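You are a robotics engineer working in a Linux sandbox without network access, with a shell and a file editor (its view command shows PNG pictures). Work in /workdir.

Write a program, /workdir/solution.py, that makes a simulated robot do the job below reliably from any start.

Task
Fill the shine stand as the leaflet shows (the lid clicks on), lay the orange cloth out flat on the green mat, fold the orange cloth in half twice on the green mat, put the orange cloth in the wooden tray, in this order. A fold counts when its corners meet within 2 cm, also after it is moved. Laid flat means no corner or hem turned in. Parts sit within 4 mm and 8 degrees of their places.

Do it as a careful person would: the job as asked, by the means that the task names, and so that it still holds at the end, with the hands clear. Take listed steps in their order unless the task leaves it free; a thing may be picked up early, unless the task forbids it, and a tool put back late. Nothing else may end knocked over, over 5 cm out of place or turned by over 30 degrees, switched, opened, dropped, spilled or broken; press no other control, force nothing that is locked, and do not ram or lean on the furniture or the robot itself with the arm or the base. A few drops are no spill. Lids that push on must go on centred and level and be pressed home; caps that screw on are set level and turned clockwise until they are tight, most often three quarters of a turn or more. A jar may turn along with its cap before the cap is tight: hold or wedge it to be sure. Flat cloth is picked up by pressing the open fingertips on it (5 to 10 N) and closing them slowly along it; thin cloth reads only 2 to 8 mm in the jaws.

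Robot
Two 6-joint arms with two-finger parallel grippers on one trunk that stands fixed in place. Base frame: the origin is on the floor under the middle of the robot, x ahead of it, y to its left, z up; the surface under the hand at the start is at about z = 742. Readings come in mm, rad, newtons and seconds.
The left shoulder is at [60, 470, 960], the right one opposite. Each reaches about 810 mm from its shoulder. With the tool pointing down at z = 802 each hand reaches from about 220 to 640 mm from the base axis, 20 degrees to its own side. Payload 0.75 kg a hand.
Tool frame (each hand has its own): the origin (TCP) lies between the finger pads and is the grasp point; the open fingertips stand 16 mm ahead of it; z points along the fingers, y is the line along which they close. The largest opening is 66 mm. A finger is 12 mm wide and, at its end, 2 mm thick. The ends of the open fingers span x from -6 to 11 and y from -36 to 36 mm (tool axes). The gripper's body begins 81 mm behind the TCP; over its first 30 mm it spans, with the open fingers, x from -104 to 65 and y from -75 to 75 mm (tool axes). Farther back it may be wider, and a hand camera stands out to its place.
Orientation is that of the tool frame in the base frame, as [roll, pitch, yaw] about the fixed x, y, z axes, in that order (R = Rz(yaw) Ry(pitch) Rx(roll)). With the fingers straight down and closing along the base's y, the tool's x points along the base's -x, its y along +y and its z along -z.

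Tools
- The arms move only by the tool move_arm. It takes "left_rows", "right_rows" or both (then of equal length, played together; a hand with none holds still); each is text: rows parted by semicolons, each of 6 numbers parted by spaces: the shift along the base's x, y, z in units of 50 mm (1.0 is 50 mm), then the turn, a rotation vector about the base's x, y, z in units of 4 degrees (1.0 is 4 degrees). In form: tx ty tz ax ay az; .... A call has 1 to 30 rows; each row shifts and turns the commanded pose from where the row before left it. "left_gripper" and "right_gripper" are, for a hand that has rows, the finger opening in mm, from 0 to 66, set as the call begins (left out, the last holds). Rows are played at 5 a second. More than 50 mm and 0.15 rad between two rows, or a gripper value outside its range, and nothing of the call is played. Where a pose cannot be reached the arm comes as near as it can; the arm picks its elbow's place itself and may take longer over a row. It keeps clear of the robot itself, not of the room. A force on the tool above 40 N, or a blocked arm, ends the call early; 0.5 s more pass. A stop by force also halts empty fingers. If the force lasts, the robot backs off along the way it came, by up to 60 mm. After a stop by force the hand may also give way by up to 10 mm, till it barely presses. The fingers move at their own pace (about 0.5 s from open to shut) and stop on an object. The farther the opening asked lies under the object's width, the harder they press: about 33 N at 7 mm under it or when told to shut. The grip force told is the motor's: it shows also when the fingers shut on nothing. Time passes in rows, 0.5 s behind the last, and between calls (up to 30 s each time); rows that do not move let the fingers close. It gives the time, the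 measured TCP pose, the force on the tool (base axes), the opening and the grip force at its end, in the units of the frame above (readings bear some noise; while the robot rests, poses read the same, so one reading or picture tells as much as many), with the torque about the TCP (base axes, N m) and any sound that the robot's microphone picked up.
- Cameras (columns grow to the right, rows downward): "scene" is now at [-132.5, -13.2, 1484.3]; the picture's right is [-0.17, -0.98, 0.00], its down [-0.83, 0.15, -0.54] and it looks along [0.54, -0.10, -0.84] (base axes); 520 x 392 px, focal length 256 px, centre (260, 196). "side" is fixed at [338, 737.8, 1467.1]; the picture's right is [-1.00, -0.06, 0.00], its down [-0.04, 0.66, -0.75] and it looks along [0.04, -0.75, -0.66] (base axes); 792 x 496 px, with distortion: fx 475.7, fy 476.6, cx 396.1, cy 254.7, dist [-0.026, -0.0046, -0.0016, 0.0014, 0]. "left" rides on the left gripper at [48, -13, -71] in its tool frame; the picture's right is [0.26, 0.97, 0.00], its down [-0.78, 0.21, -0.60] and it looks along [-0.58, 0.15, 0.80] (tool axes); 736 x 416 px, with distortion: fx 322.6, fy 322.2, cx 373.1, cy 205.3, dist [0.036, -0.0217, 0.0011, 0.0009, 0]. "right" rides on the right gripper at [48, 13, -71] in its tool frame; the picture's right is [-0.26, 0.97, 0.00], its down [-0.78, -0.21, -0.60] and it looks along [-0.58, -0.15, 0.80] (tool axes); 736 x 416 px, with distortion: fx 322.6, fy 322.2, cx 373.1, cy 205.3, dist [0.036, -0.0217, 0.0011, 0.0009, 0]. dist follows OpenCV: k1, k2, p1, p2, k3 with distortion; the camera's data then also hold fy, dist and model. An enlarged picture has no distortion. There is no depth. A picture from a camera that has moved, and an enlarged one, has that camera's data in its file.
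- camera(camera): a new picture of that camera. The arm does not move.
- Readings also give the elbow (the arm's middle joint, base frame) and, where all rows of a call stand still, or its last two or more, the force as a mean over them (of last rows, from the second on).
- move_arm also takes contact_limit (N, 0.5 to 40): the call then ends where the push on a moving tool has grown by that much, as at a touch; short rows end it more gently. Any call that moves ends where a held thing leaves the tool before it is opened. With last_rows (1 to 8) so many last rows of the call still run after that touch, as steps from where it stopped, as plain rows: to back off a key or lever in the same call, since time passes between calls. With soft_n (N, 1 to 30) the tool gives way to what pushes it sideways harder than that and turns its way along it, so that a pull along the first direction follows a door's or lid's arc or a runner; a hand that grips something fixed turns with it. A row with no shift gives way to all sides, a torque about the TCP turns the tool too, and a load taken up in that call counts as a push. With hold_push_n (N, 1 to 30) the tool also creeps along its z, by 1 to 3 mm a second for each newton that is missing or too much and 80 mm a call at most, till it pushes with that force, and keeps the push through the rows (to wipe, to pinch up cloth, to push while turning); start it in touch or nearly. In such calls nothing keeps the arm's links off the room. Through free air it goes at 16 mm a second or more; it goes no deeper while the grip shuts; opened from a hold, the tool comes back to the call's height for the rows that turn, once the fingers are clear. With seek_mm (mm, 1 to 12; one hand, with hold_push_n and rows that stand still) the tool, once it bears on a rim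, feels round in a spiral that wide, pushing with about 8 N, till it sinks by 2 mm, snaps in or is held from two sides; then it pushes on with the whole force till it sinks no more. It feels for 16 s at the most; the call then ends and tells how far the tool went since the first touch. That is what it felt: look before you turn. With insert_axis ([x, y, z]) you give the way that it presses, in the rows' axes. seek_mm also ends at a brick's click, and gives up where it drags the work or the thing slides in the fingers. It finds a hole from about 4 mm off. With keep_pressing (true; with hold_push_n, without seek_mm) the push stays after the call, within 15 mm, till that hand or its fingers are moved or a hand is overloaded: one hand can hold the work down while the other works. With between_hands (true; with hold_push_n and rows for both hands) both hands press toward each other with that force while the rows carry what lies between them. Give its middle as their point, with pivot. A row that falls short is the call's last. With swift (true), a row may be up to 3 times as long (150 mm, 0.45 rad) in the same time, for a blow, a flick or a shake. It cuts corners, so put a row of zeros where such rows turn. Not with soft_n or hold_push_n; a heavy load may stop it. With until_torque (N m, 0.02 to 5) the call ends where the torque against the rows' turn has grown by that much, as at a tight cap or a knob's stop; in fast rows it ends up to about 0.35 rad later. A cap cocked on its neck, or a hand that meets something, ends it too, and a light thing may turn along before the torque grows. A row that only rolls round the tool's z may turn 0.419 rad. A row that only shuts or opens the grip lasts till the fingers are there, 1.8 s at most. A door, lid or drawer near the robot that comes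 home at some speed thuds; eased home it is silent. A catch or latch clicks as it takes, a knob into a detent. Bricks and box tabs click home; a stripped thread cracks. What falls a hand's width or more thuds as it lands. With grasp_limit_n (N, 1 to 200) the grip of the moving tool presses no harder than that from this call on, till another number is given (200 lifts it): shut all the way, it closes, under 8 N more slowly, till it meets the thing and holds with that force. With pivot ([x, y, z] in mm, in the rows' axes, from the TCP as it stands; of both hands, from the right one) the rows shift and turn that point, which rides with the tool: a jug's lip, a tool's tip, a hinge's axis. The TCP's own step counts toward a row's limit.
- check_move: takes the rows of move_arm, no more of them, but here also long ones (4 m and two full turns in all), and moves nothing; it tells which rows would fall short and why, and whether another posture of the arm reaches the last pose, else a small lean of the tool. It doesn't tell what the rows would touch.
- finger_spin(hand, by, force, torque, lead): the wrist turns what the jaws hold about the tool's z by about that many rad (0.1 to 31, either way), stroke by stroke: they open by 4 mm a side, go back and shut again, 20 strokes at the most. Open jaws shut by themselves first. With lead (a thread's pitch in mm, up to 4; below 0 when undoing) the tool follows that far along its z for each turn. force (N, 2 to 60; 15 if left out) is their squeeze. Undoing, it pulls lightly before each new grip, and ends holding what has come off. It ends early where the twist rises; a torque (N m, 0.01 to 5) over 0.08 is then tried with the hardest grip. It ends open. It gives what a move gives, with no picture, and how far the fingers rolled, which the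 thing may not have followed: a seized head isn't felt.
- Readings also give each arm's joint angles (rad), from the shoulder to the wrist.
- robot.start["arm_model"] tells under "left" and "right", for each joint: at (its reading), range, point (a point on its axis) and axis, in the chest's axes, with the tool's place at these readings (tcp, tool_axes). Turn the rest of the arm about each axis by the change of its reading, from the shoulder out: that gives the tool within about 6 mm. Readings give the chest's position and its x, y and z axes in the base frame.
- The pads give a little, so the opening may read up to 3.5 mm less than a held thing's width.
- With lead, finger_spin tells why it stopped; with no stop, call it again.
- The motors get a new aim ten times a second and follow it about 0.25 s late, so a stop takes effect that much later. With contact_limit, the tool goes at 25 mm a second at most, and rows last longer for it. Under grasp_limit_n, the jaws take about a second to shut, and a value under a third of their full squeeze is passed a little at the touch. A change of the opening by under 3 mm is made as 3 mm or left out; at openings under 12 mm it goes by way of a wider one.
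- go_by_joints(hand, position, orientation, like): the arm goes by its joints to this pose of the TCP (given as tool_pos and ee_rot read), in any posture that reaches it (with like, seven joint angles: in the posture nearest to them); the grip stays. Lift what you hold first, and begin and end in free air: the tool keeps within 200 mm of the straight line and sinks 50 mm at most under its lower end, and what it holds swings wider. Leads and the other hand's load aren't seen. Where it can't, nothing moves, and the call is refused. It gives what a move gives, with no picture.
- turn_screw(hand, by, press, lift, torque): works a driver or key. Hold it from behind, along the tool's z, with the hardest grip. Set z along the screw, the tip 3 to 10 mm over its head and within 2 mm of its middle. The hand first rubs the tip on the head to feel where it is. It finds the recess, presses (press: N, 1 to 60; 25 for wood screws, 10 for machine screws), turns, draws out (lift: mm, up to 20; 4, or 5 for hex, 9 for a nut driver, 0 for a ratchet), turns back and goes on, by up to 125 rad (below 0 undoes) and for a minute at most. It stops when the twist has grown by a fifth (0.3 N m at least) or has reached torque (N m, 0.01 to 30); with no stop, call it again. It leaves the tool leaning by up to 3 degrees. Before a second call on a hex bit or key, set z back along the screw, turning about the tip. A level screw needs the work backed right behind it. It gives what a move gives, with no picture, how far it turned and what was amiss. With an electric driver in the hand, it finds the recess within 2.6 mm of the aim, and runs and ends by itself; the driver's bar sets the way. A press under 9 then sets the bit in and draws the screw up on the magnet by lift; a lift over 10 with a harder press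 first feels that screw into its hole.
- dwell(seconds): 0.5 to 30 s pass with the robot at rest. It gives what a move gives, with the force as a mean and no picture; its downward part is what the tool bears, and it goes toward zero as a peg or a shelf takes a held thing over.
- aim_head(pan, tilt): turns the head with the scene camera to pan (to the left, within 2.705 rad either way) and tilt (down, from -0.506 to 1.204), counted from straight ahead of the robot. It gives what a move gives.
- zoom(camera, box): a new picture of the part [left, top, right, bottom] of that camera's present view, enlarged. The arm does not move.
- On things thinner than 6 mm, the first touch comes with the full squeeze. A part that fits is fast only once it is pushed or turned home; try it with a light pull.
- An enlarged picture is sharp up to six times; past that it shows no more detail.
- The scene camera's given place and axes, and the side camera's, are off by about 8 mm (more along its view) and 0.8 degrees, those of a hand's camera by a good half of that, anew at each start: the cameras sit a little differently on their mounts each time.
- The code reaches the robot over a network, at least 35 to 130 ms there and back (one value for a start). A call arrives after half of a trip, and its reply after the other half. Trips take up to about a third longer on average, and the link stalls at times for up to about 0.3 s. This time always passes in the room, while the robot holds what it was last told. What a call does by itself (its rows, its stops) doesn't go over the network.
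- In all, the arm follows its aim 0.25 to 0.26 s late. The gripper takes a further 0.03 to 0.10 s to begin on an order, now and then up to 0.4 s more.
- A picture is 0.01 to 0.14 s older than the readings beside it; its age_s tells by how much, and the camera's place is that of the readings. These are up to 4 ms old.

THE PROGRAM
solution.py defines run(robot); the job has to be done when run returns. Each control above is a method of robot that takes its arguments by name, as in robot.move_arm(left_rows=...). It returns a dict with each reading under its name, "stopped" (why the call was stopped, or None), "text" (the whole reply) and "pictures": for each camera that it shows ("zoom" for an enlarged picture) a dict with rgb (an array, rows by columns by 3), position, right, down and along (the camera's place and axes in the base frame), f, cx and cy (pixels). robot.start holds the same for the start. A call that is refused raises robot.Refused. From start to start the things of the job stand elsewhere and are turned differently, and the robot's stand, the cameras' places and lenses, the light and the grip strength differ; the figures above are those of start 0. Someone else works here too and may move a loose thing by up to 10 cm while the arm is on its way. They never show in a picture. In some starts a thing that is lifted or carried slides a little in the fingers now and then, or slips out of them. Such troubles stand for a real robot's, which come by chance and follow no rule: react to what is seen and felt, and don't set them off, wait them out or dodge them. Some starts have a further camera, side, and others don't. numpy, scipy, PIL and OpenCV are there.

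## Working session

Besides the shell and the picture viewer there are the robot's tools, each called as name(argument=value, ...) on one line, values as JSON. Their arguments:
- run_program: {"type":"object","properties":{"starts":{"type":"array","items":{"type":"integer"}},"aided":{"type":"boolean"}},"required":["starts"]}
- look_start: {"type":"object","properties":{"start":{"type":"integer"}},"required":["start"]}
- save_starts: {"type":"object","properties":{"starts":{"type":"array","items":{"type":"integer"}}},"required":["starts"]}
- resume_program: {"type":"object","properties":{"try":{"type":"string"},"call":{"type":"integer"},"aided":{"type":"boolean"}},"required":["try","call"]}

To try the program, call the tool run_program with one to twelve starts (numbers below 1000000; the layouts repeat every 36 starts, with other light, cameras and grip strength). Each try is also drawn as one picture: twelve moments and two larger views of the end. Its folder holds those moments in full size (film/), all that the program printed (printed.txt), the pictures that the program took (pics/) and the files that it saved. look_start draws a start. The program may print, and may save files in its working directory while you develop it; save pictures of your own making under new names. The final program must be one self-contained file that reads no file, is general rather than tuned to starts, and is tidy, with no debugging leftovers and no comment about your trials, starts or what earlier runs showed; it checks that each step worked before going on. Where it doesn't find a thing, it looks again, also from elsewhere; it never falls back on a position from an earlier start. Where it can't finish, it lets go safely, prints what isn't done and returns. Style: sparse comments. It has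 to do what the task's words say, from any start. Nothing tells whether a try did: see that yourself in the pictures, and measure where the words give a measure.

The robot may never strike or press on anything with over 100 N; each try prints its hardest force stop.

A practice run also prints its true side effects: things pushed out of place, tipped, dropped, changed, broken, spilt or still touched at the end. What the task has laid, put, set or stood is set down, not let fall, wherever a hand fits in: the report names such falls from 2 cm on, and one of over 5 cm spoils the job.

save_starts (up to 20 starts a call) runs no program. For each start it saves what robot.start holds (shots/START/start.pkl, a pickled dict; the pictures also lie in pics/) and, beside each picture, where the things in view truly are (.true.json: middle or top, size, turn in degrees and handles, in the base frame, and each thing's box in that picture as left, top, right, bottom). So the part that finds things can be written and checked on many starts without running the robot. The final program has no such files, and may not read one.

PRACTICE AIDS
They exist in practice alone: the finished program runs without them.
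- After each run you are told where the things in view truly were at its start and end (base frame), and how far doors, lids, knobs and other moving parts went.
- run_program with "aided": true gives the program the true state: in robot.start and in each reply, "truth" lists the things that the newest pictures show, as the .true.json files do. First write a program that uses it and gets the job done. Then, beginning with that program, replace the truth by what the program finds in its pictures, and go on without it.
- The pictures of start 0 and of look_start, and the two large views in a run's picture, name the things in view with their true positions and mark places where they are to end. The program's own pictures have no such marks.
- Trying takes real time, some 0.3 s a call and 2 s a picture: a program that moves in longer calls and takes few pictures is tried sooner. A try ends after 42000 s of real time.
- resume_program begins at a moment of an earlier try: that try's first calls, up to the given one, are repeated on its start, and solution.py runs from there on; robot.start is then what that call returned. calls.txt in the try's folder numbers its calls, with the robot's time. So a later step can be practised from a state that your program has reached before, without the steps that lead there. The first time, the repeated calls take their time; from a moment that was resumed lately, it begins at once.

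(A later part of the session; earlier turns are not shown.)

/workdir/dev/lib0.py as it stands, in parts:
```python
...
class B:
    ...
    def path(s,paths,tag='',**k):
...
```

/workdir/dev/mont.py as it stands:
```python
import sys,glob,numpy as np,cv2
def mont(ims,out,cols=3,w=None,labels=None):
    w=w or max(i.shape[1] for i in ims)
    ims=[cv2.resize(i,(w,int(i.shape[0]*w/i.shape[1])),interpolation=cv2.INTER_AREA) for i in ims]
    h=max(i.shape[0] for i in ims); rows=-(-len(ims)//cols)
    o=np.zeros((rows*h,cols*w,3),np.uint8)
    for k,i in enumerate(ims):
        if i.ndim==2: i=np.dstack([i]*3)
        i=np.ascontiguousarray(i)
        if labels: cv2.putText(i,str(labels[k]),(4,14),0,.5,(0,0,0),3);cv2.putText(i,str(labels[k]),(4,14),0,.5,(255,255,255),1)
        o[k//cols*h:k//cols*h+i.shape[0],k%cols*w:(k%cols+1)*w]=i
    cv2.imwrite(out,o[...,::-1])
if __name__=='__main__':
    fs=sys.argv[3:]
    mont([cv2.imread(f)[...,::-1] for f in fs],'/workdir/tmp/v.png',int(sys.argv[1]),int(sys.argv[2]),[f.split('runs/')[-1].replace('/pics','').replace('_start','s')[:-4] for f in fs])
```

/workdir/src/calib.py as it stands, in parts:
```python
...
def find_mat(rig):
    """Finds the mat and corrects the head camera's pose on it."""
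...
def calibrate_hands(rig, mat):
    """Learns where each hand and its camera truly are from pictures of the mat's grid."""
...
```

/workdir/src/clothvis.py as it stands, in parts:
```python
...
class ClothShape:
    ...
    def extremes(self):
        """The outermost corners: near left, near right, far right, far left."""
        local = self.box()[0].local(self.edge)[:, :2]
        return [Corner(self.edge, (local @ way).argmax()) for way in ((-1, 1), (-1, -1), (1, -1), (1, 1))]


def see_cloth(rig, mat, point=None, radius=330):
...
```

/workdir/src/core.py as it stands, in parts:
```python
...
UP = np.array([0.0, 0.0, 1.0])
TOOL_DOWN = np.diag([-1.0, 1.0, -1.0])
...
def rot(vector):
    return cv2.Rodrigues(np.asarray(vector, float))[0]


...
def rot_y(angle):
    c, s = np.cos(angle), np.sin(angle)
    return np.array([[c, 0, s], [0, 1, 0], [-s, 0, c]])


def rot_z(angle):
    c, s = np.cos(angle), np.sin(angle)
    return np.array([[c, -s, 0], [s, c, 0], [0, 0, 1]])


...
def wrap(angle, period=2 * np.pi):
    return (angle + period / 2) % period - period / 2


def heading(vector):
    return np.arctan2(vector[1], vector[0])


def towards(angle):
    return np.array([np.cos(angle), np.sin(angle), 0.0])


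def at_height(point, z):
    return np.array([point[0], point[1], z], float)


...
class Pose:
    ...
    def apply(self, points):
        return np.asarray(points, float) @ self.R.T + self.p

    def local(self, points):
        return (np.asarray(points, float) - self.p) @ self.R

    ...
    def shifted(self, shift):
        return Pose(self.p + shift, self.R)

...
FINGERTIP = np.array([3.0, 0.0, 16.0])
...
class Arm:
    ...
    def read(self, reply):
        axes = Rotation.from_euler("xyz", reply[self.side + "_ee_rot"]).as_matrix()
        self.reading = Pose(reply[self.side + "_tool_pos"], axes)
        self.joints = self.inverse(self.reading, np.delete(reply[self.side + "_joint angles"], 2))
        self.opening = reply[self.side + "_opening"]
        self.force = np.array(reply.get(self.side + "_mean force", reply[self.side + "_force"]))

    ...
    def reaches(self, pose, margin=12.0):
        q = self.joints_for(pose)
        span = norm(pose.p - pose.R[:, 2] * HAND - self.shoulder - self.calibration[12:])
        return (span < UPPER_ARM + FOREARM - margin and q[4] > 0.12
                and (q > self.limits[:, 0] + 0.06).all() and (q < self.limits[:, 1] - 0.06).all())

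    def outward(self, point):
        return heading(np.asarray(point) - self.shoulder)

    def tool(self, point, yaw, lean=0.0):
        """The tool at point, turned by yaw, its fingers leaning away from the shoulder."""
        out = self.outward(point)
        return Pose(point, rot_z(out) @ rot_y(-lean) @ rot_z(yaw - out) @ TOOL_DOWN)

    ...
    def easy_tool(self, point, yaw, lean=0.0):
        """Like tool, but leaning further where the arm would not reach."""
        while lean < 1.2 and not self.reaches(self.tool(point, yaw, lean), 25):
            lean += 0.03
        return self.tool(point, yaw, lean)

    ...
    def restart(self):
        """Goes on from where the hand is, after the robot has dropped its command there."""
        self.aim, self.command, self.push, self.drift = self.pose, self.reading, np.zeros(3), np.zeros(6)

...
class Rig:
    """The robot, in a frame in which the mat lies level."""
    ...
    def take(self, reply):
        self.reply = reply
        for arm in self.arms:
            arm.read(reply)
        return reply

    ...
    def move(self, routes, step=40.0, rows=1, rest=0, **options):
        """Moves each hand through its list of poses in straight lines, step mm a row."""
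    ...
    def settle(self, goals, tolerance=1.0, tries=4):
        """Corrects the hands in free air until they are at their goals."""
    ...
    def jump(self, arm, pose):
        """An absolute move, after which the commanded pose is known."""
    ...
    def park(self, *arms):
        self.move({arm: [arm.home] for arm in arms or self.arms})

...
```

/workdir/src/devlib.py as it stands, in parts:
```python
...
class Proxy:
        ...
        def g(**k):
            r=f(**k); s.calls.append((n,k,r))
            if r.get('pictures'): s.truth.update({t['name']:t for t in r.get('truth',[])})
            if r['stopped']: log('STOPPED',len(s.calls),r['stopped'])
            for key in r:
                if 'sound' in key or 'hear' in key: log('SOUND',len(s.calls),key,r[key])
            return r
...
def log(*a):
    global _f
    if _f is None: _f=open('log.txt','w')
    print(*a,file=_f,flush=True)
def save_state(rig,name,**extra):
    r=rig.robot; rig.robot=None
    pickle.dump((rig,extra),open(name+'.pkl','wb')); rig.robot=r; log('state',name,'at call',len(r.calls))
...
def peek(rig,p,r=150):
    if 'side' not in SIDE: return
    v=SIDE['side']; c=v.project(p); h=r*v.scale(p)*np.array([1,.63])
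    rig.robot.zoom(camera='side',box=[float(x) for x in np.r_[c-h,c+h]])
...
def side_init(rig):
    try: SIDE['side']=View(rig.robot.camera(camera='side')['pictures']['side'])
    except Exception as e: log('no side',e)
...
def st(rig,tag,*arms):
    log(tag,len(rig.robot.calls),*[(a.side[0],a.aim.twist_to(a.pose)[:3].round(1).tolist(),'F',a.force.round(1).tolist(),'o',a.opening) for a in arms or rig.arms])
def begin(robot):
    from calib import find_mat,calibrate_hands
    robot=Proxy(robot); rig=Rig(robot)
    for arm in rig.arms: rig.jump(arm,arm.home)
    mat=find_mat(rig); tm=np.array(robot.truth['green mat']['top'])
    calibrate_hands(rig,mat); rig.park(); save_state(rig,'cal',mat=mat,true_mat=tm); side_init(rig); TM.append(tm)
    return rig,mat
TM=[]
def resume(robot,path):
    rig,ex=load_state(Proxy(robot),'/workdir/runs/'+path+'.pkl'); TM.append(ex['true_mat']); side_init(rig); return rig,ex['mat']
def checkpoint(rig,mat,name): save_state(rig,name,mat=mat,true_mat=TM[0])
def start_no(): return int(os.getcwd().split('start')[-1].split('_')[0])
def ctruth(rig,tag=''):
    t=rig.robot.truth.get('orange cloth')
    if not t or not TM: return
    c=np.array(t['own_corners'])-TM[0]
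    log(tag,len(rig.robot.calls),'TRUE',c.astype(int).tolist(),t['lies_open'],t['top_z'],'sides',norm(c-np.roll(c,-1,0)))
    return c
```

View /workdir/tmp/v.png

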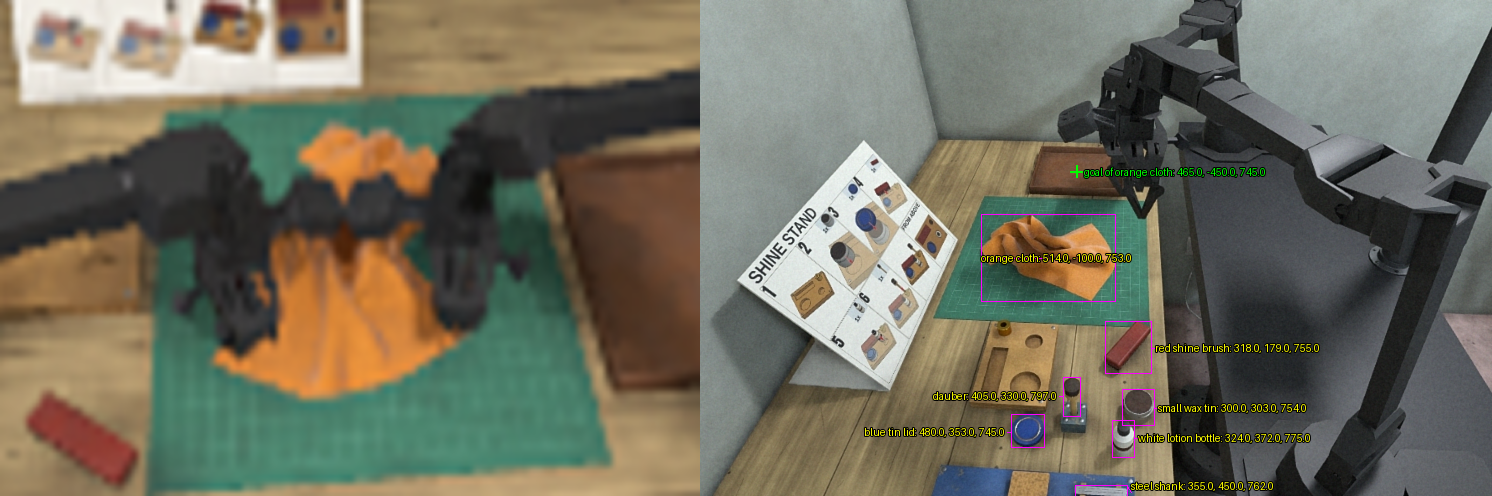

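```bash
cd /workdir && mkdir -p cache && for s in 0 1 2 3 6 14; do cp runs/008_start$s/cal.pkl cache/$s.pkl; done; cp runs/006_start8/cal.pkl cache/8.pkl
python3 - <<'E'
import json,glob
for s in range(18):
    t={x['name']:x for x in (lambda j: j if isinstance(j,list) else j.get('things',j))(json.load(open(glob.glob(f'/workdir/shots/{s}/pics/*scene.true.json')[0])))}
    print(s,t['green mat']['top'][:2],'side' if glob.glob(f'/workdir/shots/{s}/pics/*side.png') else '',end=' | ')
E
python3 - <<'E'
import re
s=open('/workdir/src/devlib.py').read()
a=s.index('def begin'); b=s.index('TM=[]')
s=s[:a]+'''def begin(robot):
    from calib import find_mat,calibrate_hands
    robot=Proxy(robot); rig=Rig(robot); path='/workdir/cache/%d.pkl'%start_no()
    if os.path.exists(path):
        old,ex=pickle.load(open(path,'rb')); mat,tm=ex['mat'],ex['true_mat']; rig.head=old.head
        for a,b in zip(rig.arms,old.arms): a.calibration=b.calibration; a.lead=b.lead
        for arm in rig.arms: rig.jump(arm,arm.home)
        rig.take(robot.aim_head(pan=-0.06,tilt=0.88)); rig.take(robot.dwell(seconds=.5))
    else:
        for arm in rig.arms: rig.jump(arm,arm.home)
        mat=find_mat(rig); tm=np.array(robot.truth['green mat']['top'])
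        calibrate_hands(rig,mat); rig.park(); save_state(rig,'cal',mat=mat,true_mat=tm)
    side_init(rig); TM.append(tm)
    return rig,mat
'''+s[b:]
open('/workdir/src/devlib.py','w').write(s)
s=open('/workdir/src/core.py').read()
s=s.replace("while lean < 1.2 and","while lean < 1.5 and")
s=s.replace('''        self.aim, self.command, self.push, self.drift = self.pose, self.reading, np.zeros(3), np.zeros(6)''','''        self.aim, self.command, self.push, self.drift = self.pose, self.reading, np.zeros(3), np.zeros(6)''')
open('/workdir/src/core.py','w').write(s)
E
cat > src/exp.py <<'E'
from devlib import *
from calib import *
from clothvis import *
from clear import *
rad=np.radians
def tip_pose(arm,tip,yaw,tilt=0.,roll=0.):
    sg=np.sign(np.cos(yaw-arm.outward(tip)))
    while True:
        R=rot_z(yaw)@rot_y(-tilt)@rot([roll,0,0])@TOOL_DOWN
        low=max((-R@[x,0,16])[2] for x in(-3,9))
        p=Pose(at_height(tip-R@FINGERTIP,tip[2]+low),R)
        if arm.reaches(p,18) or abs(tilt)>.9: return p
        tilt+=.03*sg
def air_pose(arm,tip,yaw,lean=0.):
    while True:
        R=arm.tool(tip,yaw,lean).R; p=Pose(tip-R@FINGERTIP,R)
        if arm.reaches(p,22) or lean>1.5: return p
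        lean+=.03
def pinch(rig,g,opening,force=7,look=False,**k):
    rig.move({a:[g[a].shifted(UP*max(18,min(110,a.aim.p[2]-g[a].p[2]))),g[a].shifted(UP*16)] for a in g},grip=opening)
    rig.settle({a:g[a].shifted(UP*14) for a in g},2.5,2)
    rig.move({a:[g[a]] for a in g},step=5,free=False)
    rig.move({a:[g[a]] for a in g},rows=2,push=-UP*force); st(rig,'press',*g); t=rig.reply['t']
    if look: peek(rig,list(g.values())[0].p-UP*8,60)
    rig.move({a:[g[a]] for a in g},push=-UP*force,grip=0,**{'rows':2,'grasp_limit_n':30,**k}); st(rig,'closed %.1fs'%(rig.reply['t']-t),*g)
    if look: peek(rig,list(g.values())[0].p-UP*8,60)
def corner_spot(c,yaw,opening,m):
    u,v=towards(c.inward+np.pi/4),towards(c.inward-np.pi/4); cl=towards(yaw+np.pi/2)
    return c.p+sum(w*(m+opening/2*abs(cl@w)) for w in(u,v))
def flatten(rig,mat):
    L,R=rig.arms
    for k in range(3):
        s=see_cloth(rig,mat); ctruth(rig,'start')
        cs=sorted([c for c in s.corners if c.angle<2 and c.bluntness<5],key=lambda c:c.p[0])
        pairs=[(a,b) for a in cs for b in cs if 230<(b.index-a.index)%len(s.edge)<340]
        a,b=min(pairs,key=lambda p:p[0].p[0]+p[1].p[0]-(p[0].p[1]-p[1].p[1]))
        n=heading(a.p-b.p)-np.pi/2; g={}
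        for arm,c in((L,a),(R,b)):
            yaw=n+np.clip(wrap(c.inward-n),-.7,.7)
            g[arm]=tip_pose(arm,corner_spot(c,yaw,36,10+3*k)+UP*1.5,yaw)
        pinch(rig,g,36)
        ok=rig.move({a:[g[a].shifted(UP*40)] for a in g},step=15); st(rig,'lift')
        if ok and min(L.opening,R.opening)>1.2: break
        rig.move({a:[a.aim.shifted(UP*60)] for a in g},grip=36)
        for a in g: rig.jump(a,a.home)
    y=np.clip(-135-mat.p[1],-10,55); near=-195; far=near+300
    def pair(x,z,w=258): return {a:air_pose(a,mat.apply([x,y+s*w/2,z]),-s*rad(20)) for a,s in((L,1),(R,-1))}
    def route(*ps): return {a:[p[a] for p in ps] for a in rig.arms}
    rig.move(route(pair(-40,200),pair(20,360),pair(far+10,355)),step=30,rest=3); st(rig,'hang'); peek(rig,mat.p+[60,40,130],380);ctruth(rig,'hang')
    rig.move(route(pair(far+5,325),pair(far-40,270),pair(near+60,45),pair(near+16,6)),step=20); st(rig,'laid'); peek(rig,mat.p,300); ctruth(rig,'laid')
    rig.move(route(pair(near+16,6)),grip=30,rows=2)
    rig.move(route(pair(near+10,100,280)),step=20); rig.park()
    s=see_cloth(rig,mat); ctruth(rig,'flat'); log([mat.local(c.p)[:2].round().tolist() for c in s.extremes()],s.area/9e4)
    return s
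E
cat > solution.py <<'E'
import sys; sys.path.insert(0,'/workdir/src')
from exp import *
def run(robot):
    rig,mat=begin(robot)
    s=flatten(rig,mat); checkpoint(rig,mat,'flat')
E
```

```text
0 [495.0, -100.0] side | 1 [445.0, -100.0] side | 2 [495.0, -100.0] side | 3 [495.0, -100.0] side | 4 [495.0, -100.0] side | 5 [545.0, -150.0] side | 6 [495.0, -100.0] side | 7 [445.0, -150.0] side | 8 [495.0, -200.0] side | 9 [495.0, -100.0] side | 10 [495.0, -100.0] side | 11 [495.0, -100.0] side | 12 [545.0, -200.0] side | 13 [545.0, -150.0] side | 14 [445.0, -100.0] side | 15 [495.0, -150.0] side | 16 [545.0, -150.0] side | 17 [495.0, -100.0] side | 
```

run_program(starts=[0,1,2,14], aided=true)

```text
start 0: the program ran to its end; ended at 32 s after 20 calls; force stops 0; side effects: none; picture: runs/010_start0/film.png
truly, at the start (base frame, mm): small wax tin middle [300.0, 303.0, 754.0], turned -103.0 degrees; white lotion bottle middle [324.0, 372.0, 775.0], turned -62.0 degrees; red shine brush middle [318.0, 179.0, 755.0], turned 57.0 degrees; dauber middle [405.0, 330.0, 797.0], turned -90.0 degrees; blue tin lid middle [480.0, 353.0, 745.0], turned -23.0 degrees; orange cloth middle [514.0, -100.0, 753.0], its own corners [[633.0, -42.0, 745.0], [636.0, -200.0, 743.0], [414.0, -211.0, 743.0], [396.0, 55.0, 743.0]], 52% lying open; green mat top [495.0, -100.0, 742.0], turned -90.0 degrees; wooden tray top [465.0, -450.0, 745.0], turned -90.0 degrees; steel shank middle [355.0, 450.0, 762.0], turned 0.0 degrees
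truly, at the end (base frame, mm): small wax tin middle [300.0, 303.0, 754.0], turned -103.0 degrees; white lotion bottle middle [324.0, 372.0, 775.0], turned -62.0 degrees; red shine brush middle [318.0, 179.0, 755.0], turned 57.0 degrees; dauber middle [405.0, 330.0, 797.0], turned -90.0 degrees; blue tin lid middle [480.0, 353.0, 745.0], turned -23.0 degrees; orange cloth middle [439.0, -106.0, 747.0], its own corners [[563.0, 44.0, 744.0], [608.0, -238.0, 743.0], [290.0, -239.0, 747.0], [287.0, 26.0, 744.0]], 83% lying open; green mat top [495.0, -100.0, 742.0], turned -90.0 degrees; wooden tray top [465.0, -450.0, 745.0], turned -90.0 degrees; steel shank middle [355.0, 450.0, 762.0], turned 0.0 degrees; pale heel lift middle [355.0, 541.0, 763.0], turned -90.0 degrees; dark heel lift middle [355.0, 636.0, 763.0], turned -90.0 degrees; cork filler middle [460.0, 450.0, 762.0], turned 0.0 degrees; dark heel lift middle [460.0, 541.0, 763.0], turned -90.0 degrees; wooden tray middle [465.0, -450.0, 753.0], turned -90.0 degrees; pale heel lift middle [460.0, 636.0, 763.0], turned -90.0 degrees; steel toe plate middle [566.0, 538.0, 761.0], turned -90.0 degrees

start 1: the program ran to its end; ended at 50 s after 29 calls; force stops 0; side effects: none; picture: runs/010_start1/film.png
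truly, at the start (base frame, mm): small wax tin middle [241.0, 160.0, 754.0], turned 138.0 degrees; white lotion bottle middle [260.0, 334.0, 775.0], turned 57.0 degrees; red shine brush middle [347.0, 161.0, 756.0], turned 128.0 degrees; dauber middle [355.0, 330.0, 797.0], turned -90.0 degrees; blue tin lid middle [252.0, 263.0, 745.0], turned 96.0 degrees; orange cloth middle [457.0, -59.0, 753.0], its own corners [[545.0, 43.0, 744.0], [607.0, -102.0, 743.0], [417.0, -199.0, 743.0], [280.0, 29.0, 743.0]], 52% lying open; green mat top [445.0, -100.0, 742.0], turned -90.0 degrees; wooden tray top [415.0, -450.0, 745.0], turned -90.0 degrees; cork filler middle [410.0, 450.0, 762.0], turned 0.0 degrees; steel shank middle [305.0, 450.0, 762.0], turned 0.0 degrees; dark heel lift middle [410.0, 541.0, 763.0], turned -90.0 degrees; steel toe plate middle [516.0, 538.0, 761.0], turned -90.0 degrees; pale heel lift middle [305.0, 541.0, 763.0], turned -90.0 degrees; pale heel lift middle [410.0, 636.0, 763.0], turned -90.0 degrees; ribbed top piece middle [515.0, 636.0, 763.0], turned -90.0 degrees; dark heel lift middle [305.0, 636.0, 763.0], turned -90.0 degrees
truly, at the end (base frame, mm): small wax tin middle [241.0, 160.0, 754.0], turned 138.0 degrees; white lotion bottle middle [260.0, 334.0, 775.0], turned 57.0 degrees; red shine brush middle [347.0, 161.0, 756.0], turned 128.0 degrees; dauber middle [355.0, 330.0, 797.0], turned -90.0 degrees; blue tin lid middle [252.0, 263.0, 745.0], turned 96.0 degrees; orange cloth middle [389.0, -115.0, 746.0], its own corners [[540.0, 55.0, 744.0], [558.0, -231.0, 743.0], [260.0, -251.0, 747.0], [224.0, -4.0, 743.0]], 81% lying open; green mat top [445.0, -100.0, 742.0], turned -90.0 degrees; wooden tray top [415.0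, -450.0, 745.0], turned -90.0 degrees; steel shank middle [305.0, 450.0, 762.0], turned 0.0 degrees; pale heel lift middle [305.0, 541.0, 763.0], turned -90.0 degrees; cork filler middle [410.0, 450.0, 762.0], turned 0.0 degrees; dark heel lift middle [410.0, 541.0, 763.0], turned -90.0 degrees; wooden tray middle [415.0, -450.0, 753.0], turned -90.0 degrees; dark heel lift middle [305.0, 636.0, 763.0], turned -90.0 degrees; pale heel lift middle [410.0, 636.0, 763.0], turned -90.0 degrees; steel toe plate middle [516.0, 538.0, 761.0], turned -90.0 degrees

start 2: the program ran to its end; ended at 57 s after 30 calls; force stops 0; side effects: none; picture: runs/010_start2/film.png
truly, at the start (base frame, mm): small wax tin middle [346.0, 220.0, 754.0], turned -91.0 degrees; white lotion bottle middle [277.0, 337.0, 775.0], turned 16.0 degrees; red shine brush middle [412.0, 205.0, 755.0], turned -93.0 degrees; dauber middle [405.0, 330.0, 797.0], turned -90.0 degrees; blue tin lid middle [487.0, 374.0, 745.0], turned 3.0 degrees; orange cloth middle [465.0, -57.0, 753.0], its own corners [[538.0, 55.0, 744.0], [622.0, -76.0, 743.0], [438.0, -206.0, 743.0], [276.0, 5.0, 743.0]], 52% lying open; green mat top [495.0, -100.0, 742.0], turned -90.0 degrees; wooden tray top [465.0, -450.0, 745.0], turned -90.0 degrees; steel shank middle [355.0, 450.0, 762.0], turned 0.0 degrees; cork filler middle [460.0, 450.0, 762.0], turned 0.0 degrees
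truly, at the end (base frame, mm): small wax tin middle [346.0, 220.0, 754.0], turned -91.0 degrees; white lotion bottle middle [277.0, 337.0, 775.0], turned 16.0 degrees; red shine brush middle [412.0, 205.0, 755.0], turned -93.0 degrees; dauber middle [405.0, 330.0, 797.0], turned -90.0 degrees; blue tin lid middle [487.0, 374.0, 745.0], turned 3.0 degrees; orange cloth middle [448.0, -95.0, 748.0], its own corners [[614.0, 31.0, 744.0], [604.0, -212.0, 743.0], [293.0, -215.0, 743.0], [286.0, 20.0, 743.0]], 77% lying open; green mat top [495.0, -100.0, 742.0], turned -90.0 degrees; wooden tray top [465.0, -450.0, 745.0], turned -90.0 degrees; steel shank middle [355.0, 450.0, 762.0], turned 0.0 degrees; pale heel lift middle [355.0, 541.0, 763.0], turned -90.0 degrees; cork filler middle [460.0, 450.0, 762.0], turned 0.0 degrees; dark heel lift middle [355.0, 636.0, 763.0], turned -90.0 degrees; dark heel lift middle [460.0, 541.0, 763.0], turned -90.0 degrees; wooden tray middle [465.0, -450.0, 753.0], turned -90.0 degrees; pale heel lift middle [460.0, 636.0, 763.0], turned -90.0 degrees; steel toe plate middle [566.0, 538.0, 761.0], turned -90.0 degrees

start 14: the program ran to its end; ended at 56 s after 28 calls; force stops 0; side effects: none; picture: runs/010_start14/film.png
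truly, at the start (base frame, mm): small wax tin middle [255.0, 252.0, 754.0], turned 127.0 degrees; white lotion bottle middle [319.0, 380.0, 775.0], turned 158.0 degrees; red shine brush middle [340.0, 201.0, 755.0], turned -108.0 degrees; dauber middle [355.0, 330.0, 797.0], turned -90.0 degrees; blue tin lid middle [245.0, 359.0, 745.0], turned -142.0 degrees; orange cloth middle [498.0, -142.0, 753.0], its own corners [[602.0, -55.0, 744.0], [644.0, -208.0, 743.0], [432.0, -278.0, 743.0], [331.0, -29.0, 743.0]], 53% lying open; green mat top [445.0, -100.0, 742.0], turned -90.0 degrees; wooden tray top [415.0, -450.0, 745.0], turned -90.0 degrees; cork filler middle [410.0, 450.0, 762.0], turned 0.0 degrees; steel shank middle [305.0, 450.0, 762.0], turned 0.0 degrees; dark heel lift middle [410.0, 541.0, 763.0], turned -90.0 degrees; pale heel lift middle [305.0, 541.0, 763.0], turned -90.0 degrees; steel toe plate middle [516.0, 538.0, 761.0], turned -90.0 degrees
truly, at the end (base frame, mm): small wax tin middle [255.0, 252.0, 754.0], turned 127.0 degrees; white lotion bottle middle [319.0, 380.0, 775.0], turned 158.0 degrees; red shine brush middle [340.0, 201.0, 755.0], turned -108.0 degrees; dauber middle [355.0, 330.0, 797.0], turned -90.0 degrees; blue tin lid middle [245.0, 359.0, 745.0], turned -142.0 degrees; orange cloth middle [386.0, -112.0, 746.0], its own corners [[543.0, 48.0, 745.0], [556.0, -241.0, 743.0], [245.0, -226.0, 743.0], [233.0, 31.0, 743.0]], 85% lying open; green mat top [445.0, -100.0, 742.0], turned -90.0 degrees; wooden tray top [415.0, -450.0, 745.0], turned -90.0 degrees; steel shank middle [305.0, 450.0, 762.0], turned 0.0 degrees; pale heel lift middle [305.0, 541.0, 763.0], turned -90.0 degrees; cork filler middle [410.0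, 450.0, 762.0], turned 0.0 degrees; dark heel lift middle [410.0, 541.0, 763.0], turned -90.0 degrees; wooden tray middle [415.0, -450.0, 753.0], turned -90.0 degrees; dark heel lift middle [305.0, 636.0, 763.0], turned -90.0 degrees; pale heel lift middle [410.0, 636.0, 763.0], turned -90.0 degrees; steel toe plate middle [516.0, 538.0, 761.0], turned -90.0 degrees
```

```bash
cd /workdir; for d in runs/010_*; do echo $d; cut -c1-200 $d/log.txt; done; python3 dev/mont.py 3 520 $(for d in runs/010_*; do ls $d/pics/*zoom.png | tail -3; done)
```

```text
runs/010_start0
start 6 TRUE [[138, 58, 3], [141, -100, 1], [-81, -111, 1], [-99, 155, 1]] 0.52 783.0 sides [158.  222.3 266.6 256.1]
press 10 ('l', [2.2, 0.0, 0.0], 'F', [2.8, -4.3, 11.6], 'o', 35.9) ('r', [-1.2, -1.6, 0.2], 'F', [-2.3, -1.3, 8.4], 'o', 35.9)
closed 1.3s 11 ('l', [2.4, 0.5, 0.0], 'F', [4.2, -5.3, 11.0], 'o', 2.3) ('r', [-0.8, -2.0, -0.1], 'F', [-0.4, 0.1, 10.2], 'o', 2.0)
lift 12 ('l', [1.9, 1.1, 1.4], 'F', [0.7, -0.9, -3.1], 'o', 2.3) ('r', [2.8, -0.1, -0.1], 'F', [-1.0, 0.1, -3.0], 'o', 2.0)
hang 13 ('l', [-13.1, -18.7, -4.7], 'F', [-7.5, 1.7, -2.9], 'o', 2.3) ('r', [-8.8, 16.9, -4.0], 'F', [-3.0, 3.7, -0.3], 'o', 2.0)
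hang 14 TRUE [[104, 131, 40], [129, -138, 56], [106, -129, 333], [101, 96, 324]] 0.1 1114.0 sides [270.6 278.1 225.2 286.2]
laid 15 ('l', [-5.1, -15.5, 9.6], 'F', [4.8, -16.4, -2.4], 'o', 2.3) ('r', [1.0, 17.2, 5.5], 'F', [0.1, 10.7, 1.2], 'o', 2.0)
laid 16 TRUE [[69, 142, 4], [115, -137, 1], [-185, -138, 4], [-202, 114, 1]] 0.79 774.0 sides [282.8 300.  252.6 272.5]
flat 20 TRUE [[68, 144, 2], [113, -138, 1], [-205, -139, 5], [-208, 126, 2]] 0.83 774.0 sides [285.6 318.  265.  276.6]
[[-196.0, 118.0], [-203.0, -139.0], [112.0, -139.0], [69.0, 142.0]] 0.949738590246403
state flat at call 20
runs/010_start1
start 6 TRUE [[100, 143, 2], [162, -2, 1], [-28, -99, 1], [-165, 129, 1]] 0.52 783.0 sides [157.7 213.3 266.  265.4]
press 9 ('l', [0.2, -0.1, 0.4], 'F', [0.5, 1.0, 11.9], 'o', 36.0) ('r', [-0.4, 0.5, 0.2], 'F', [1.5, 1.5, 13.5], 'o', 36.0)
closed 1.2s 10 ('l', [0.1, -0.8, 0.6], 'F', [-0.2, 0.4, 12.8], 'o', 0.0) ('r', [-0.6, 0.8, 0.2], 'F', [0.3, -0.1, 12.9], 'o', 2.5)
lift 11 ('l', [0.2, -0.9, 0.7], 'F', [0.9, -0.7, -2.0], 'o', 0.0) ('r', [-1.3, 1.4, -1.1], 'F', [0.1, -0.2, -3.0], 'o', 2.5)
start 15 TRUE [[98, 145, 1], [162, -2, 1], [-39, -97, 1], [-170, 127, 1]] 0.52 783.0 sides [160.3 222.3 259.5 268.6]
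press 19 ('l', [0.8, -0.1, 0.6], 'F', [-1.9, 1.0, 13.1], 'o', 36.0) ('r', [1.1, -1.7, 0.4], 'F', [0.2, -0.4, 11.9], 'o', 36.4)
closed 5.7s 20 ('l', [1.5, -0.9, 0.7], 'F', [-0.4, -0.5, 10.4], 'o', 7.6) ('r', [-0.1, -0.1, 0.3], 'F', [-1.6, -1.3, 12.2], 'o', 2.9)
lift 21 ('l', [2.2, -1.9, 2.4], 'F', [0.3, -2.3, -2.6], 'o', 2.5) ('r', [-2.4, 3.3, 0.3], 'F', [-0.2, 1.6, -3.3], 'o', 2.9)
hang 22 ('l', [-23.3, -25.1, -2.7], 'F', [-6.9, -1.5, -3.5], 'o', 2.5) ('r', [-14.0, 32.1, -3.8], 'F', [-2.0, 7.8, 0.3], 'o', 2.9)
hang 23 TRUE [[87, 139, 49], [143, -119, 51], [82, -116, 343], [87, 92, 325]] 0.12 1114.0 sides [264.  298.3 208.8 280. ]
laid 24 ('l', [-8.9, -24.9, 13.2], 'F', [2.5, -19.6, 0.3], 'o', 2.5) ('r', [2.8, 27.4, 10.0], 'F', [0.2, 18.5, 1.1], 'o', 3.2)
laid 25 TRUE [[95, 155, 2], [113, -130, 1], [-196, -121, 14], [-204, 105, 1]] 0.8 780.0 sides [285.6 309.4 226.5 303.2]
flat 29 TRUE [[95, 155, 2], [113, -131, 1], [-185, -151, 5], [-221, 96, 1]] 0.81 773.0 sides [286.6 298.7 249.6 321.5]
[[-222.0, 96.0], [-179.0, -157.0], [112.0, -130.0], [94.0, 155.0]] 0.9229943769492791
state flat at call 29
runs/010_start14
start 6 TRUE [[157, 45, 2], [199, -108, 1], [-13, -178, 1], [-114, 71, 1]] 0.53 783.0 sides [158.7 223.3 268.7 272.2]
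press 9 ('l', [-1.6, 0.8, -1.0], 'F', [-0.2, 2.0, 10.4], 'o', 35.9) ('r', [-0.4, 0.3, -0.8], 'F', [0.2, 0.1, 7.1], 'o', 35.9)
closed 5.9s 10 ('l', [-1.7, -0.6, -0.8], 'F', [-1.9, 4.2, 10.4], 'o', 3.9) ('r', [-0.9, 0.7, -0.9], 'F', [1.2, 0.4, 11.7], 'o', 3.4)
STOPPED 11 stopped in row 3 (left hand): the held thing left the tool; the commanded pose is now the measured one
lift 11 ('l', [0.0, 0.0, 0.0], 'F', [2.0, -4.3, 0.2], 'o', 0.0) ('r', [0.0, 0.0, 0.0], 'F', [-0.7, -1.0, -0.4], 'o', 2.9)
start 15 TRUE [[150, 55, 2], [199, -108, 1], [-9, -183, 1], [-133, 68, 1]] 0.57 784.0 sides [170.2 221.1 280.  283.3]
press 18 ('l', [-0.6, 0.1, -1.0], 'F', [1.5, -4.3, 12.0], 'o', 35.9) ('r', [-0.2, -0.3, -1.0], 'F', [-0.9, -0.5, 10.3], 'o', 35.9)
closed 5.8s 19 ('l', [-0.4, -0.5, -0.7], 'F', [-1.2, 3.5, 9.3], 'o', 6.8) ('r', [-2.2, 2.9, -1.1], 'F', [-0.7, 0.9, 10.6], 'o', 2.9)
lift 20 ('l', [-0.8, -2.0, -2.5], 'F', [1.5, -2.8, -2.2], 'o', 2.3) ('r', [-3.3, 5.3, -1.3], 'F', [-1.0, 1.6, -2.7], 'o', 2.6)
hang 21 ('l', [-17.8, -19.2, -2.3], 'F', [-5.6, -0.9, -2.3], 'o', 2.3) ('r', [-8.8, 23.7, -2.9], 'F', [-3.9, 4.0, -1.5], 'o', 2.6)
hang 22 TRUE [[100, 138, 40], [121, -144, 47], [92, -118, 333], [91, 100, 326]] 0.11 1110.0 sides [282.9 288.6 218.1 288.7]
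laid 23 ('l', [-6.8, -18.1, 9.8], 'F', [1.6, -12.9, 1.7], 'o', 2.3) ('r', [4.0, 19.6, 7.9], 'F', [2.0, 13.0, 1.6], 'o', 3.4)
laid 24 TRUE [[98, 148, 3], [111, -141, 1], [-194, -122, 1], [-205, 114, 6]] 0.81 777.0 sides [289.3 305.6 236.3 304.9]
flat 28 TRUE [[98, 148, 3], [111, -141, 1], [-200, -126, 1], [-212, 131, 1]] 0.85 774.0 sides [289.3 311.4 257.3 310.5]
[[-215.0, 131.0], [-194.0, -137.0], [107.0, -141.0], [95.0, 146.0]] 0.9633267193592456
state flat at call 28
runs/010_start2
start 6 TRUE [[43, 155, 2], [127, 24, 1], [-57, -106, 1], [-219, 105, 1]] 0.52 783.0 sides [155.6 225.3 266.  266.7]
press 11 ('l', [1.3, -0.1, -0.2], 'F', [1.7, -3.1, 11.8], 'o', 36.0) ('r', [0.7, 0.9, 0.5], 'F', [2.8, 1.6, 13.1], 'o', 35.9)
closed 5.8s 12 ('l', [1.4, 0.0, -0.1], 'F', [-0.7, 0.5, 11.0], 'o', 0.0) ('r', [-1.4, 1.8, 0.6], 'F', [1.4, 1.9, 13.9], 'o', 3.4)
STOPPED 13 stopped in row 3 (left hand): the held thing left the tool; the commanded pose is now the measured one
lift 13 ('l', [0.0, 0.0, 0.0], 'F', [1.8, -4.6, 0.0], 'o', 0.0) ('r', [0.0, 0.0, 0.0], 'F', [1.0, -0.3, -0.4], 'o', 2.9)
start 17 TRUE [[41, 156, 2], [127, 24, 1], [-49, -109, 1], [-225, 101, 1]] 0.53 783.0 sides [157.5 220.6 274.  271.6]
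press 20 ('l', [0.2, 0.4, -0.1], 'F', [0.0, 0.7, 7.4], 'o', 35.9) ('r', [-1.3, 0.3, 0.5], 'F', [-0.4, -0.3, 13.6], 'o', 35.9)
closed 5.8s 21 ('l', [0.5, -0.3, -0.3], 'F', [1.0, -1.1, 9.6], 'o', 3.9) ('r', [-1.2, 0.4, 0.4], 'F', [-0.6, -0.8, 12.1], 'o', 3.1)
lift 22 ('l', [0.7, -0.5, -2.6], 'F', [2.0, -4.0, -2.4], 'o', 3.0) ('r', [-2.2, 1.3, 0.1], 'F', [0.5, 0.4, -3.4], 'o', 3.0)
hang 23 ('l', [-13.8, -17.9, -1.8], 'F', [-7.2, 1.1, -2.6], 'o', 2.4) ('r', [-8.9, 20.3, -7.2], 'F', [-5.1, 3.2, -1.9], 'o', 3.3)
hang 24 TRUE [[127, 135, 60], [122, -112, 42], [93, -114, 328], [99, 98, 326]] 0.11 1108.0 sides [247.7 287.5 212.1 270. ]
laid 25 ('l', [-10.0, -20.1, 10.6], 'F', [4.2, -17.1, -1.9], 'o', 2.7) ('r', [0.5, 19.1, 6.9], 'F', [0.9, 12.5, 1.9], 'o', 2.5)
laid 26 TRUE [[118, 131, 2], [109, -112, 1], [-196, -118, 1], [-210, 111, 3]] 0.72 776.0 sides [243.2 305.1 229.4 328.6]
flat 30 TRUE [[119, 131, 2], [109, -112, 1], [-202, -115, 1], [-209, 120, 1]] 0.77 776.0 sides [243.2 311.  235.1 328.2]
[[-207.0, 122.0], [-200.0, -122.0], [106.0, -112.0], [116.0, 130.0]] 0.8783791525937216
state flat at call 30
```

View /workdir/tmp/v.png

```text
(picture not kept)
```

```bash
cd /workdir && python3 - <<'E'
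import json,glob
for s in (0,1,5):
    j=json.load(open(glob.glob(f'/workdir/shots/{s}/pics/*scene.true.json')[0]))
    j=j if isinstance(j,list) else j.get('things',j)
    print([x for x in j if x['name']=='orange cloth'])
E
cut -c1-220 runs/007_start0/log.txt | tail -12; cp runs/010_start14/pics/037_zoom.png tmp/a.png; python3 -c "
import cv2
a=cv2.imread('/workdir/runs/010_start14/pics/037_zoom.png');b=cv2.imread('/workdir/runs/010_start0/pics/020_zoom.png');print(a.shape,b.shape)
a=cv2.resize(a[170:540,200:660],None,fx=1.7,fy=1.7,interpolation=cv2.INTER_CUBIC);b=cv2.resize(b[100:400,260:720],None,fx=a.shape[0]/300,fy=a.shape[0]/300,interpolation=cv2.INTER_CUBIC)
cv2.imwrite('/workdir/tmp/v.png',cv2.hconcat([a,b[:a.shape[0],:800]]))"
```

```text
[{'name': 'orange cloth', 'centre': [514.0, -100.0, 753.0], 'corners': [[376.0, -146.0, 743.0], [636.0, -200.0, 743.0], [658.0, -77.0, 752.0], [396.0, 55.0, 743.0]], 'top_z': 783.0, 'own_corners': [[633.0, -42.0, 745.0], [636.0, -200.0, 743.0], [414.0, -211.0, 743.0], [396.0, 55.0, 743.0]], 'lies_open': 0.52, 'box': [215, 130, 287, 192]}]
[{'name': 'orange cloth', 'centre': [457.0, -59.0, 753.0], 'corners': [[280.0, 29.0, 743.0], [331.0, -139.0, 743.0], [607.0, -102.0, 743.0], [581.0, 20.0, 753.0]], 'top_z': 783.0, 'own_corners': [[545.0, 43.0, 744.0], [607.0, -102.0, 743.0], [417.0, -199.0, 743.0], [280.0, 29.0, 743.0]], 'lies_open': 0.52, 'box': [244, 193, 295, 251]}]
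[{'name': 'orange cloth', 'centre': [527.0, -128.0, 753.0], 'corners': [[336.0, -83.0, 743.0], [458.0, -250.0, 743.0], [685.0, -136.0, 743.0], [630.0, -24.0, 752.0]], 'top_z': 783.0, 'own_corners': [[588.0, -11.0, 744.0], [685.0, -136.0, 743.0], [512.0, -275.0, 743.0], [336.0, -83.0, 743.0]], 'lies_open': 0.51, 'box': [242, 198, 296, 255]}]
 2 cloth [[120, 60, 745], [123, -97, 743], [-98, -108, 743], [-116, 157, 743]] 0.52 783.0 sides [158.  222.3 266.6 256.1]
above 5 ('l', [2.2, 3.4, -5.9], 'F', [9.8, -7.7, -5.7], 'o', 35.9) ('r', [0.4, -0.4, 0.8], 'F', [-4.1, -3.2, 3.7], 'o', 35.9)
press 7 ('l', [1.0, 4.6, -0.3], 'F', [4.3, -0.6, 14.1], 'o', 36.3) ('r', [2.0, -0.5, 0.2], 'F', [-1.1, -2.3, 12.7], 'o', 35.9)
closed 9 ('l', [0.6, 4.0, -0.0], 'F', [2.8, 0.2, 14.6], 'o', 2.0) ('r', [1.4, -1.1, 0.1], 'F', [-2.0, -3.4, 15.1], 'o', 3.5)
lift 12 ('l', [3.3, 4.4, 1.5], 'F', [1.1, 3.5, -3.9], 'o', 2.0) ('r', [1.9, -0.5, -0.6], 'F', [-0.8, -3.1, -2.0], 'o', 2.7)
hang 15 ('l', [0.8, -2.7, 6.5], 'F', [4.5, -4.7, -0.5], 'o', 2.0) ('r', [-1.0, 1.7, -7.6], 'F', [-7.8, -5.0, -4.2], 'o', 2.0)
hang 17 cloth [[2, 199, 745], [61, -85, 743], [-19, -90, 1054], [-2, 173, 1077]] 0.16 1082.0 sides [291.  321.4 265.5 333.1]
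laid 19 ('l', [-4.6, -3.7, 4.8], 'F', [3.8, -4.7, -2.6], 'o', 2.0) ('r', [0.9, 2.8, 0.7], 'F', [4.0, 3.1, -2.2], 'o', 2.0)
laid 21 cloth [[1, 195, 743], [74, -90, 744], [-202, -89, 754], [-193, 180, 765]] 0.68 765.0 sides [295.2 277.2 270.4 196.8]
end 25 cloth [[1, 195, 743], [74, -90, 744], [-210, -96, 749], [-191, 193, 748]] 0.73 759.0 sides [295.2 285.1 290.6 193.1]
state flat at call 26
(392, 520, 3) (498, 792, 3)
```

View /workdir/tmp/v.png

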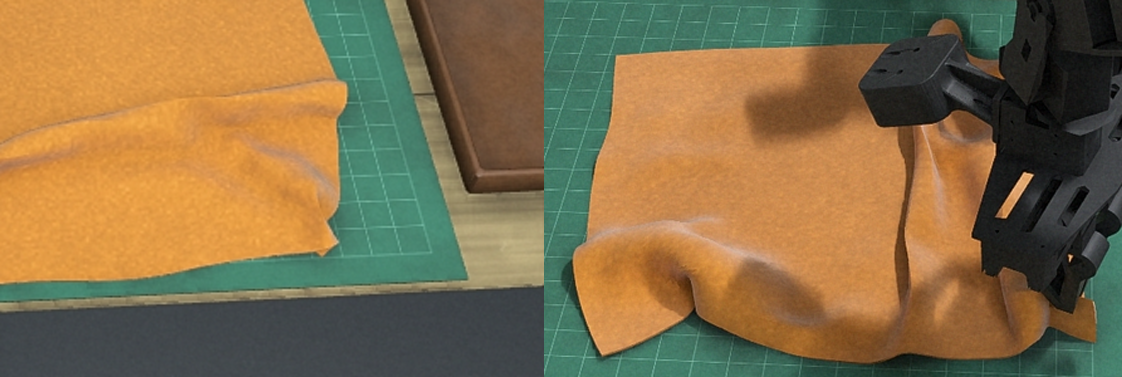

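```bash
cd /workdir
python3 - <<'E'
s=open('/workdir/src/exp.py').read()
s=s[:s.index('def flatten')]+'''def flatten(rig,mat,o=36,m=8,side=16,w=258,far=150,swing=False):
    L,R=rig.arms
    for k in range(3):
        s=see_cloth(rig,mat); ctruth(rig,'start')
        cs=sorted([c for c in s.corners if c.angle<2 and c.bluntness<5],key=lambda c:c.p[0])
        pairs=[(a,b) for a in cs for b in cs if 230<(b.index-a.index)%len(s.edge)<340]
        a,b=min(pairs,key=lambda p:p[0].p[0]+p[1].p[0]-(p[0].p[1]-p[1].p[1]))
        g={}
        for arm,c,sg in((L,a,1),(R,b,-1)):
            h=c.inward+sg*np.pi/4
            g[arm]=tip_pose(arm,c.p+towards(h)*(m+o/2)+towards(h-sg*np.pi/2)*side+UP*1.5,h+sg*np.pi/2)
        pinch(rig,g,o,look=True)
        ok=rig.move({a:[g[a].shifted(UP*40)] for a in g},step=15); st(rig,'lift'); peek(rig,L.aim.p-UP*15,70)
        if ok and min(L.opening,R.opening)>1.2: break
        rig.move({a:[a.aim.shifted(UP*60)] for a in g},grip=36)
        for a in g: rig.jump(a,a.home)
    y=np.clip(-135-mat.p[1],-10,55); hang=340-m-o; near=-200+m+o
    def pair(x,z,w=w): return {a:air_pose(a,mat.apply([x,y+s*w/2,z]),s*rad(90)) for a,s in((L,1),(R,-1))}
    def low(x): return {a:tip_pose(a,mat.apply([x,y+s*w/2,1.5]),s*rad(90)) for a,s in((L,1),(R,-1))}
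    def route(*ps): return {a:[p[a] for p in ps] for a in rig.arms}
    rig.move(route(pair(-40,200),pair(20,hang+35),pair(far,hang+30)),step=30,rest=3); st(rig,'hang'); peek(rig,mat.p+[60,40,130],380);ctruth(rig,'hang')
    rig.move(route(pair(far,hang+8),pair(far-60,hang-40),pair(near+30,40),pair(near+5,12)),step=25); st(rig,'laid'); peek(rig,mat.p,300); ctruth(rig,'laid')
    rig.move(route(low(near)),rows=2,free=False)
    rig.move(route(low(near)),push=-UP*3)
    rig.move(route(low(near-o/2-4)),grip=o+4,rows=2,push=-UP*3); st(rig,'open'); peek(rig,L.aim.p-UP*15,70)
    rig.move(route(pair(near-o/2-4,100)),step=20); rig.park()
    s=see_cloth(rig,mat); ctruth(rig,'flat'); log([mat.local(c.p)[:2].round().tolist() for c in s.extremes()],s.area/102e3)
    return s
'''
open('/workdir/src/exp.py','w').write(s)
E
cat > solution.py <<'E'
import sys; sys.path.insert(0,'/workdir/src')
from exp import *
V={0:dict(o=36,m=8),1:dict(o=46,m=6),2:dict(o=28,m=8),14:dict(o=40,m=-4)}
def run(robot):
    rig,mat=begin(robot)
    s=flatten(rig,mat,**V[start_no()]); checkpoint(rig,mat,'flat')
E
```

```text
(no output)
```

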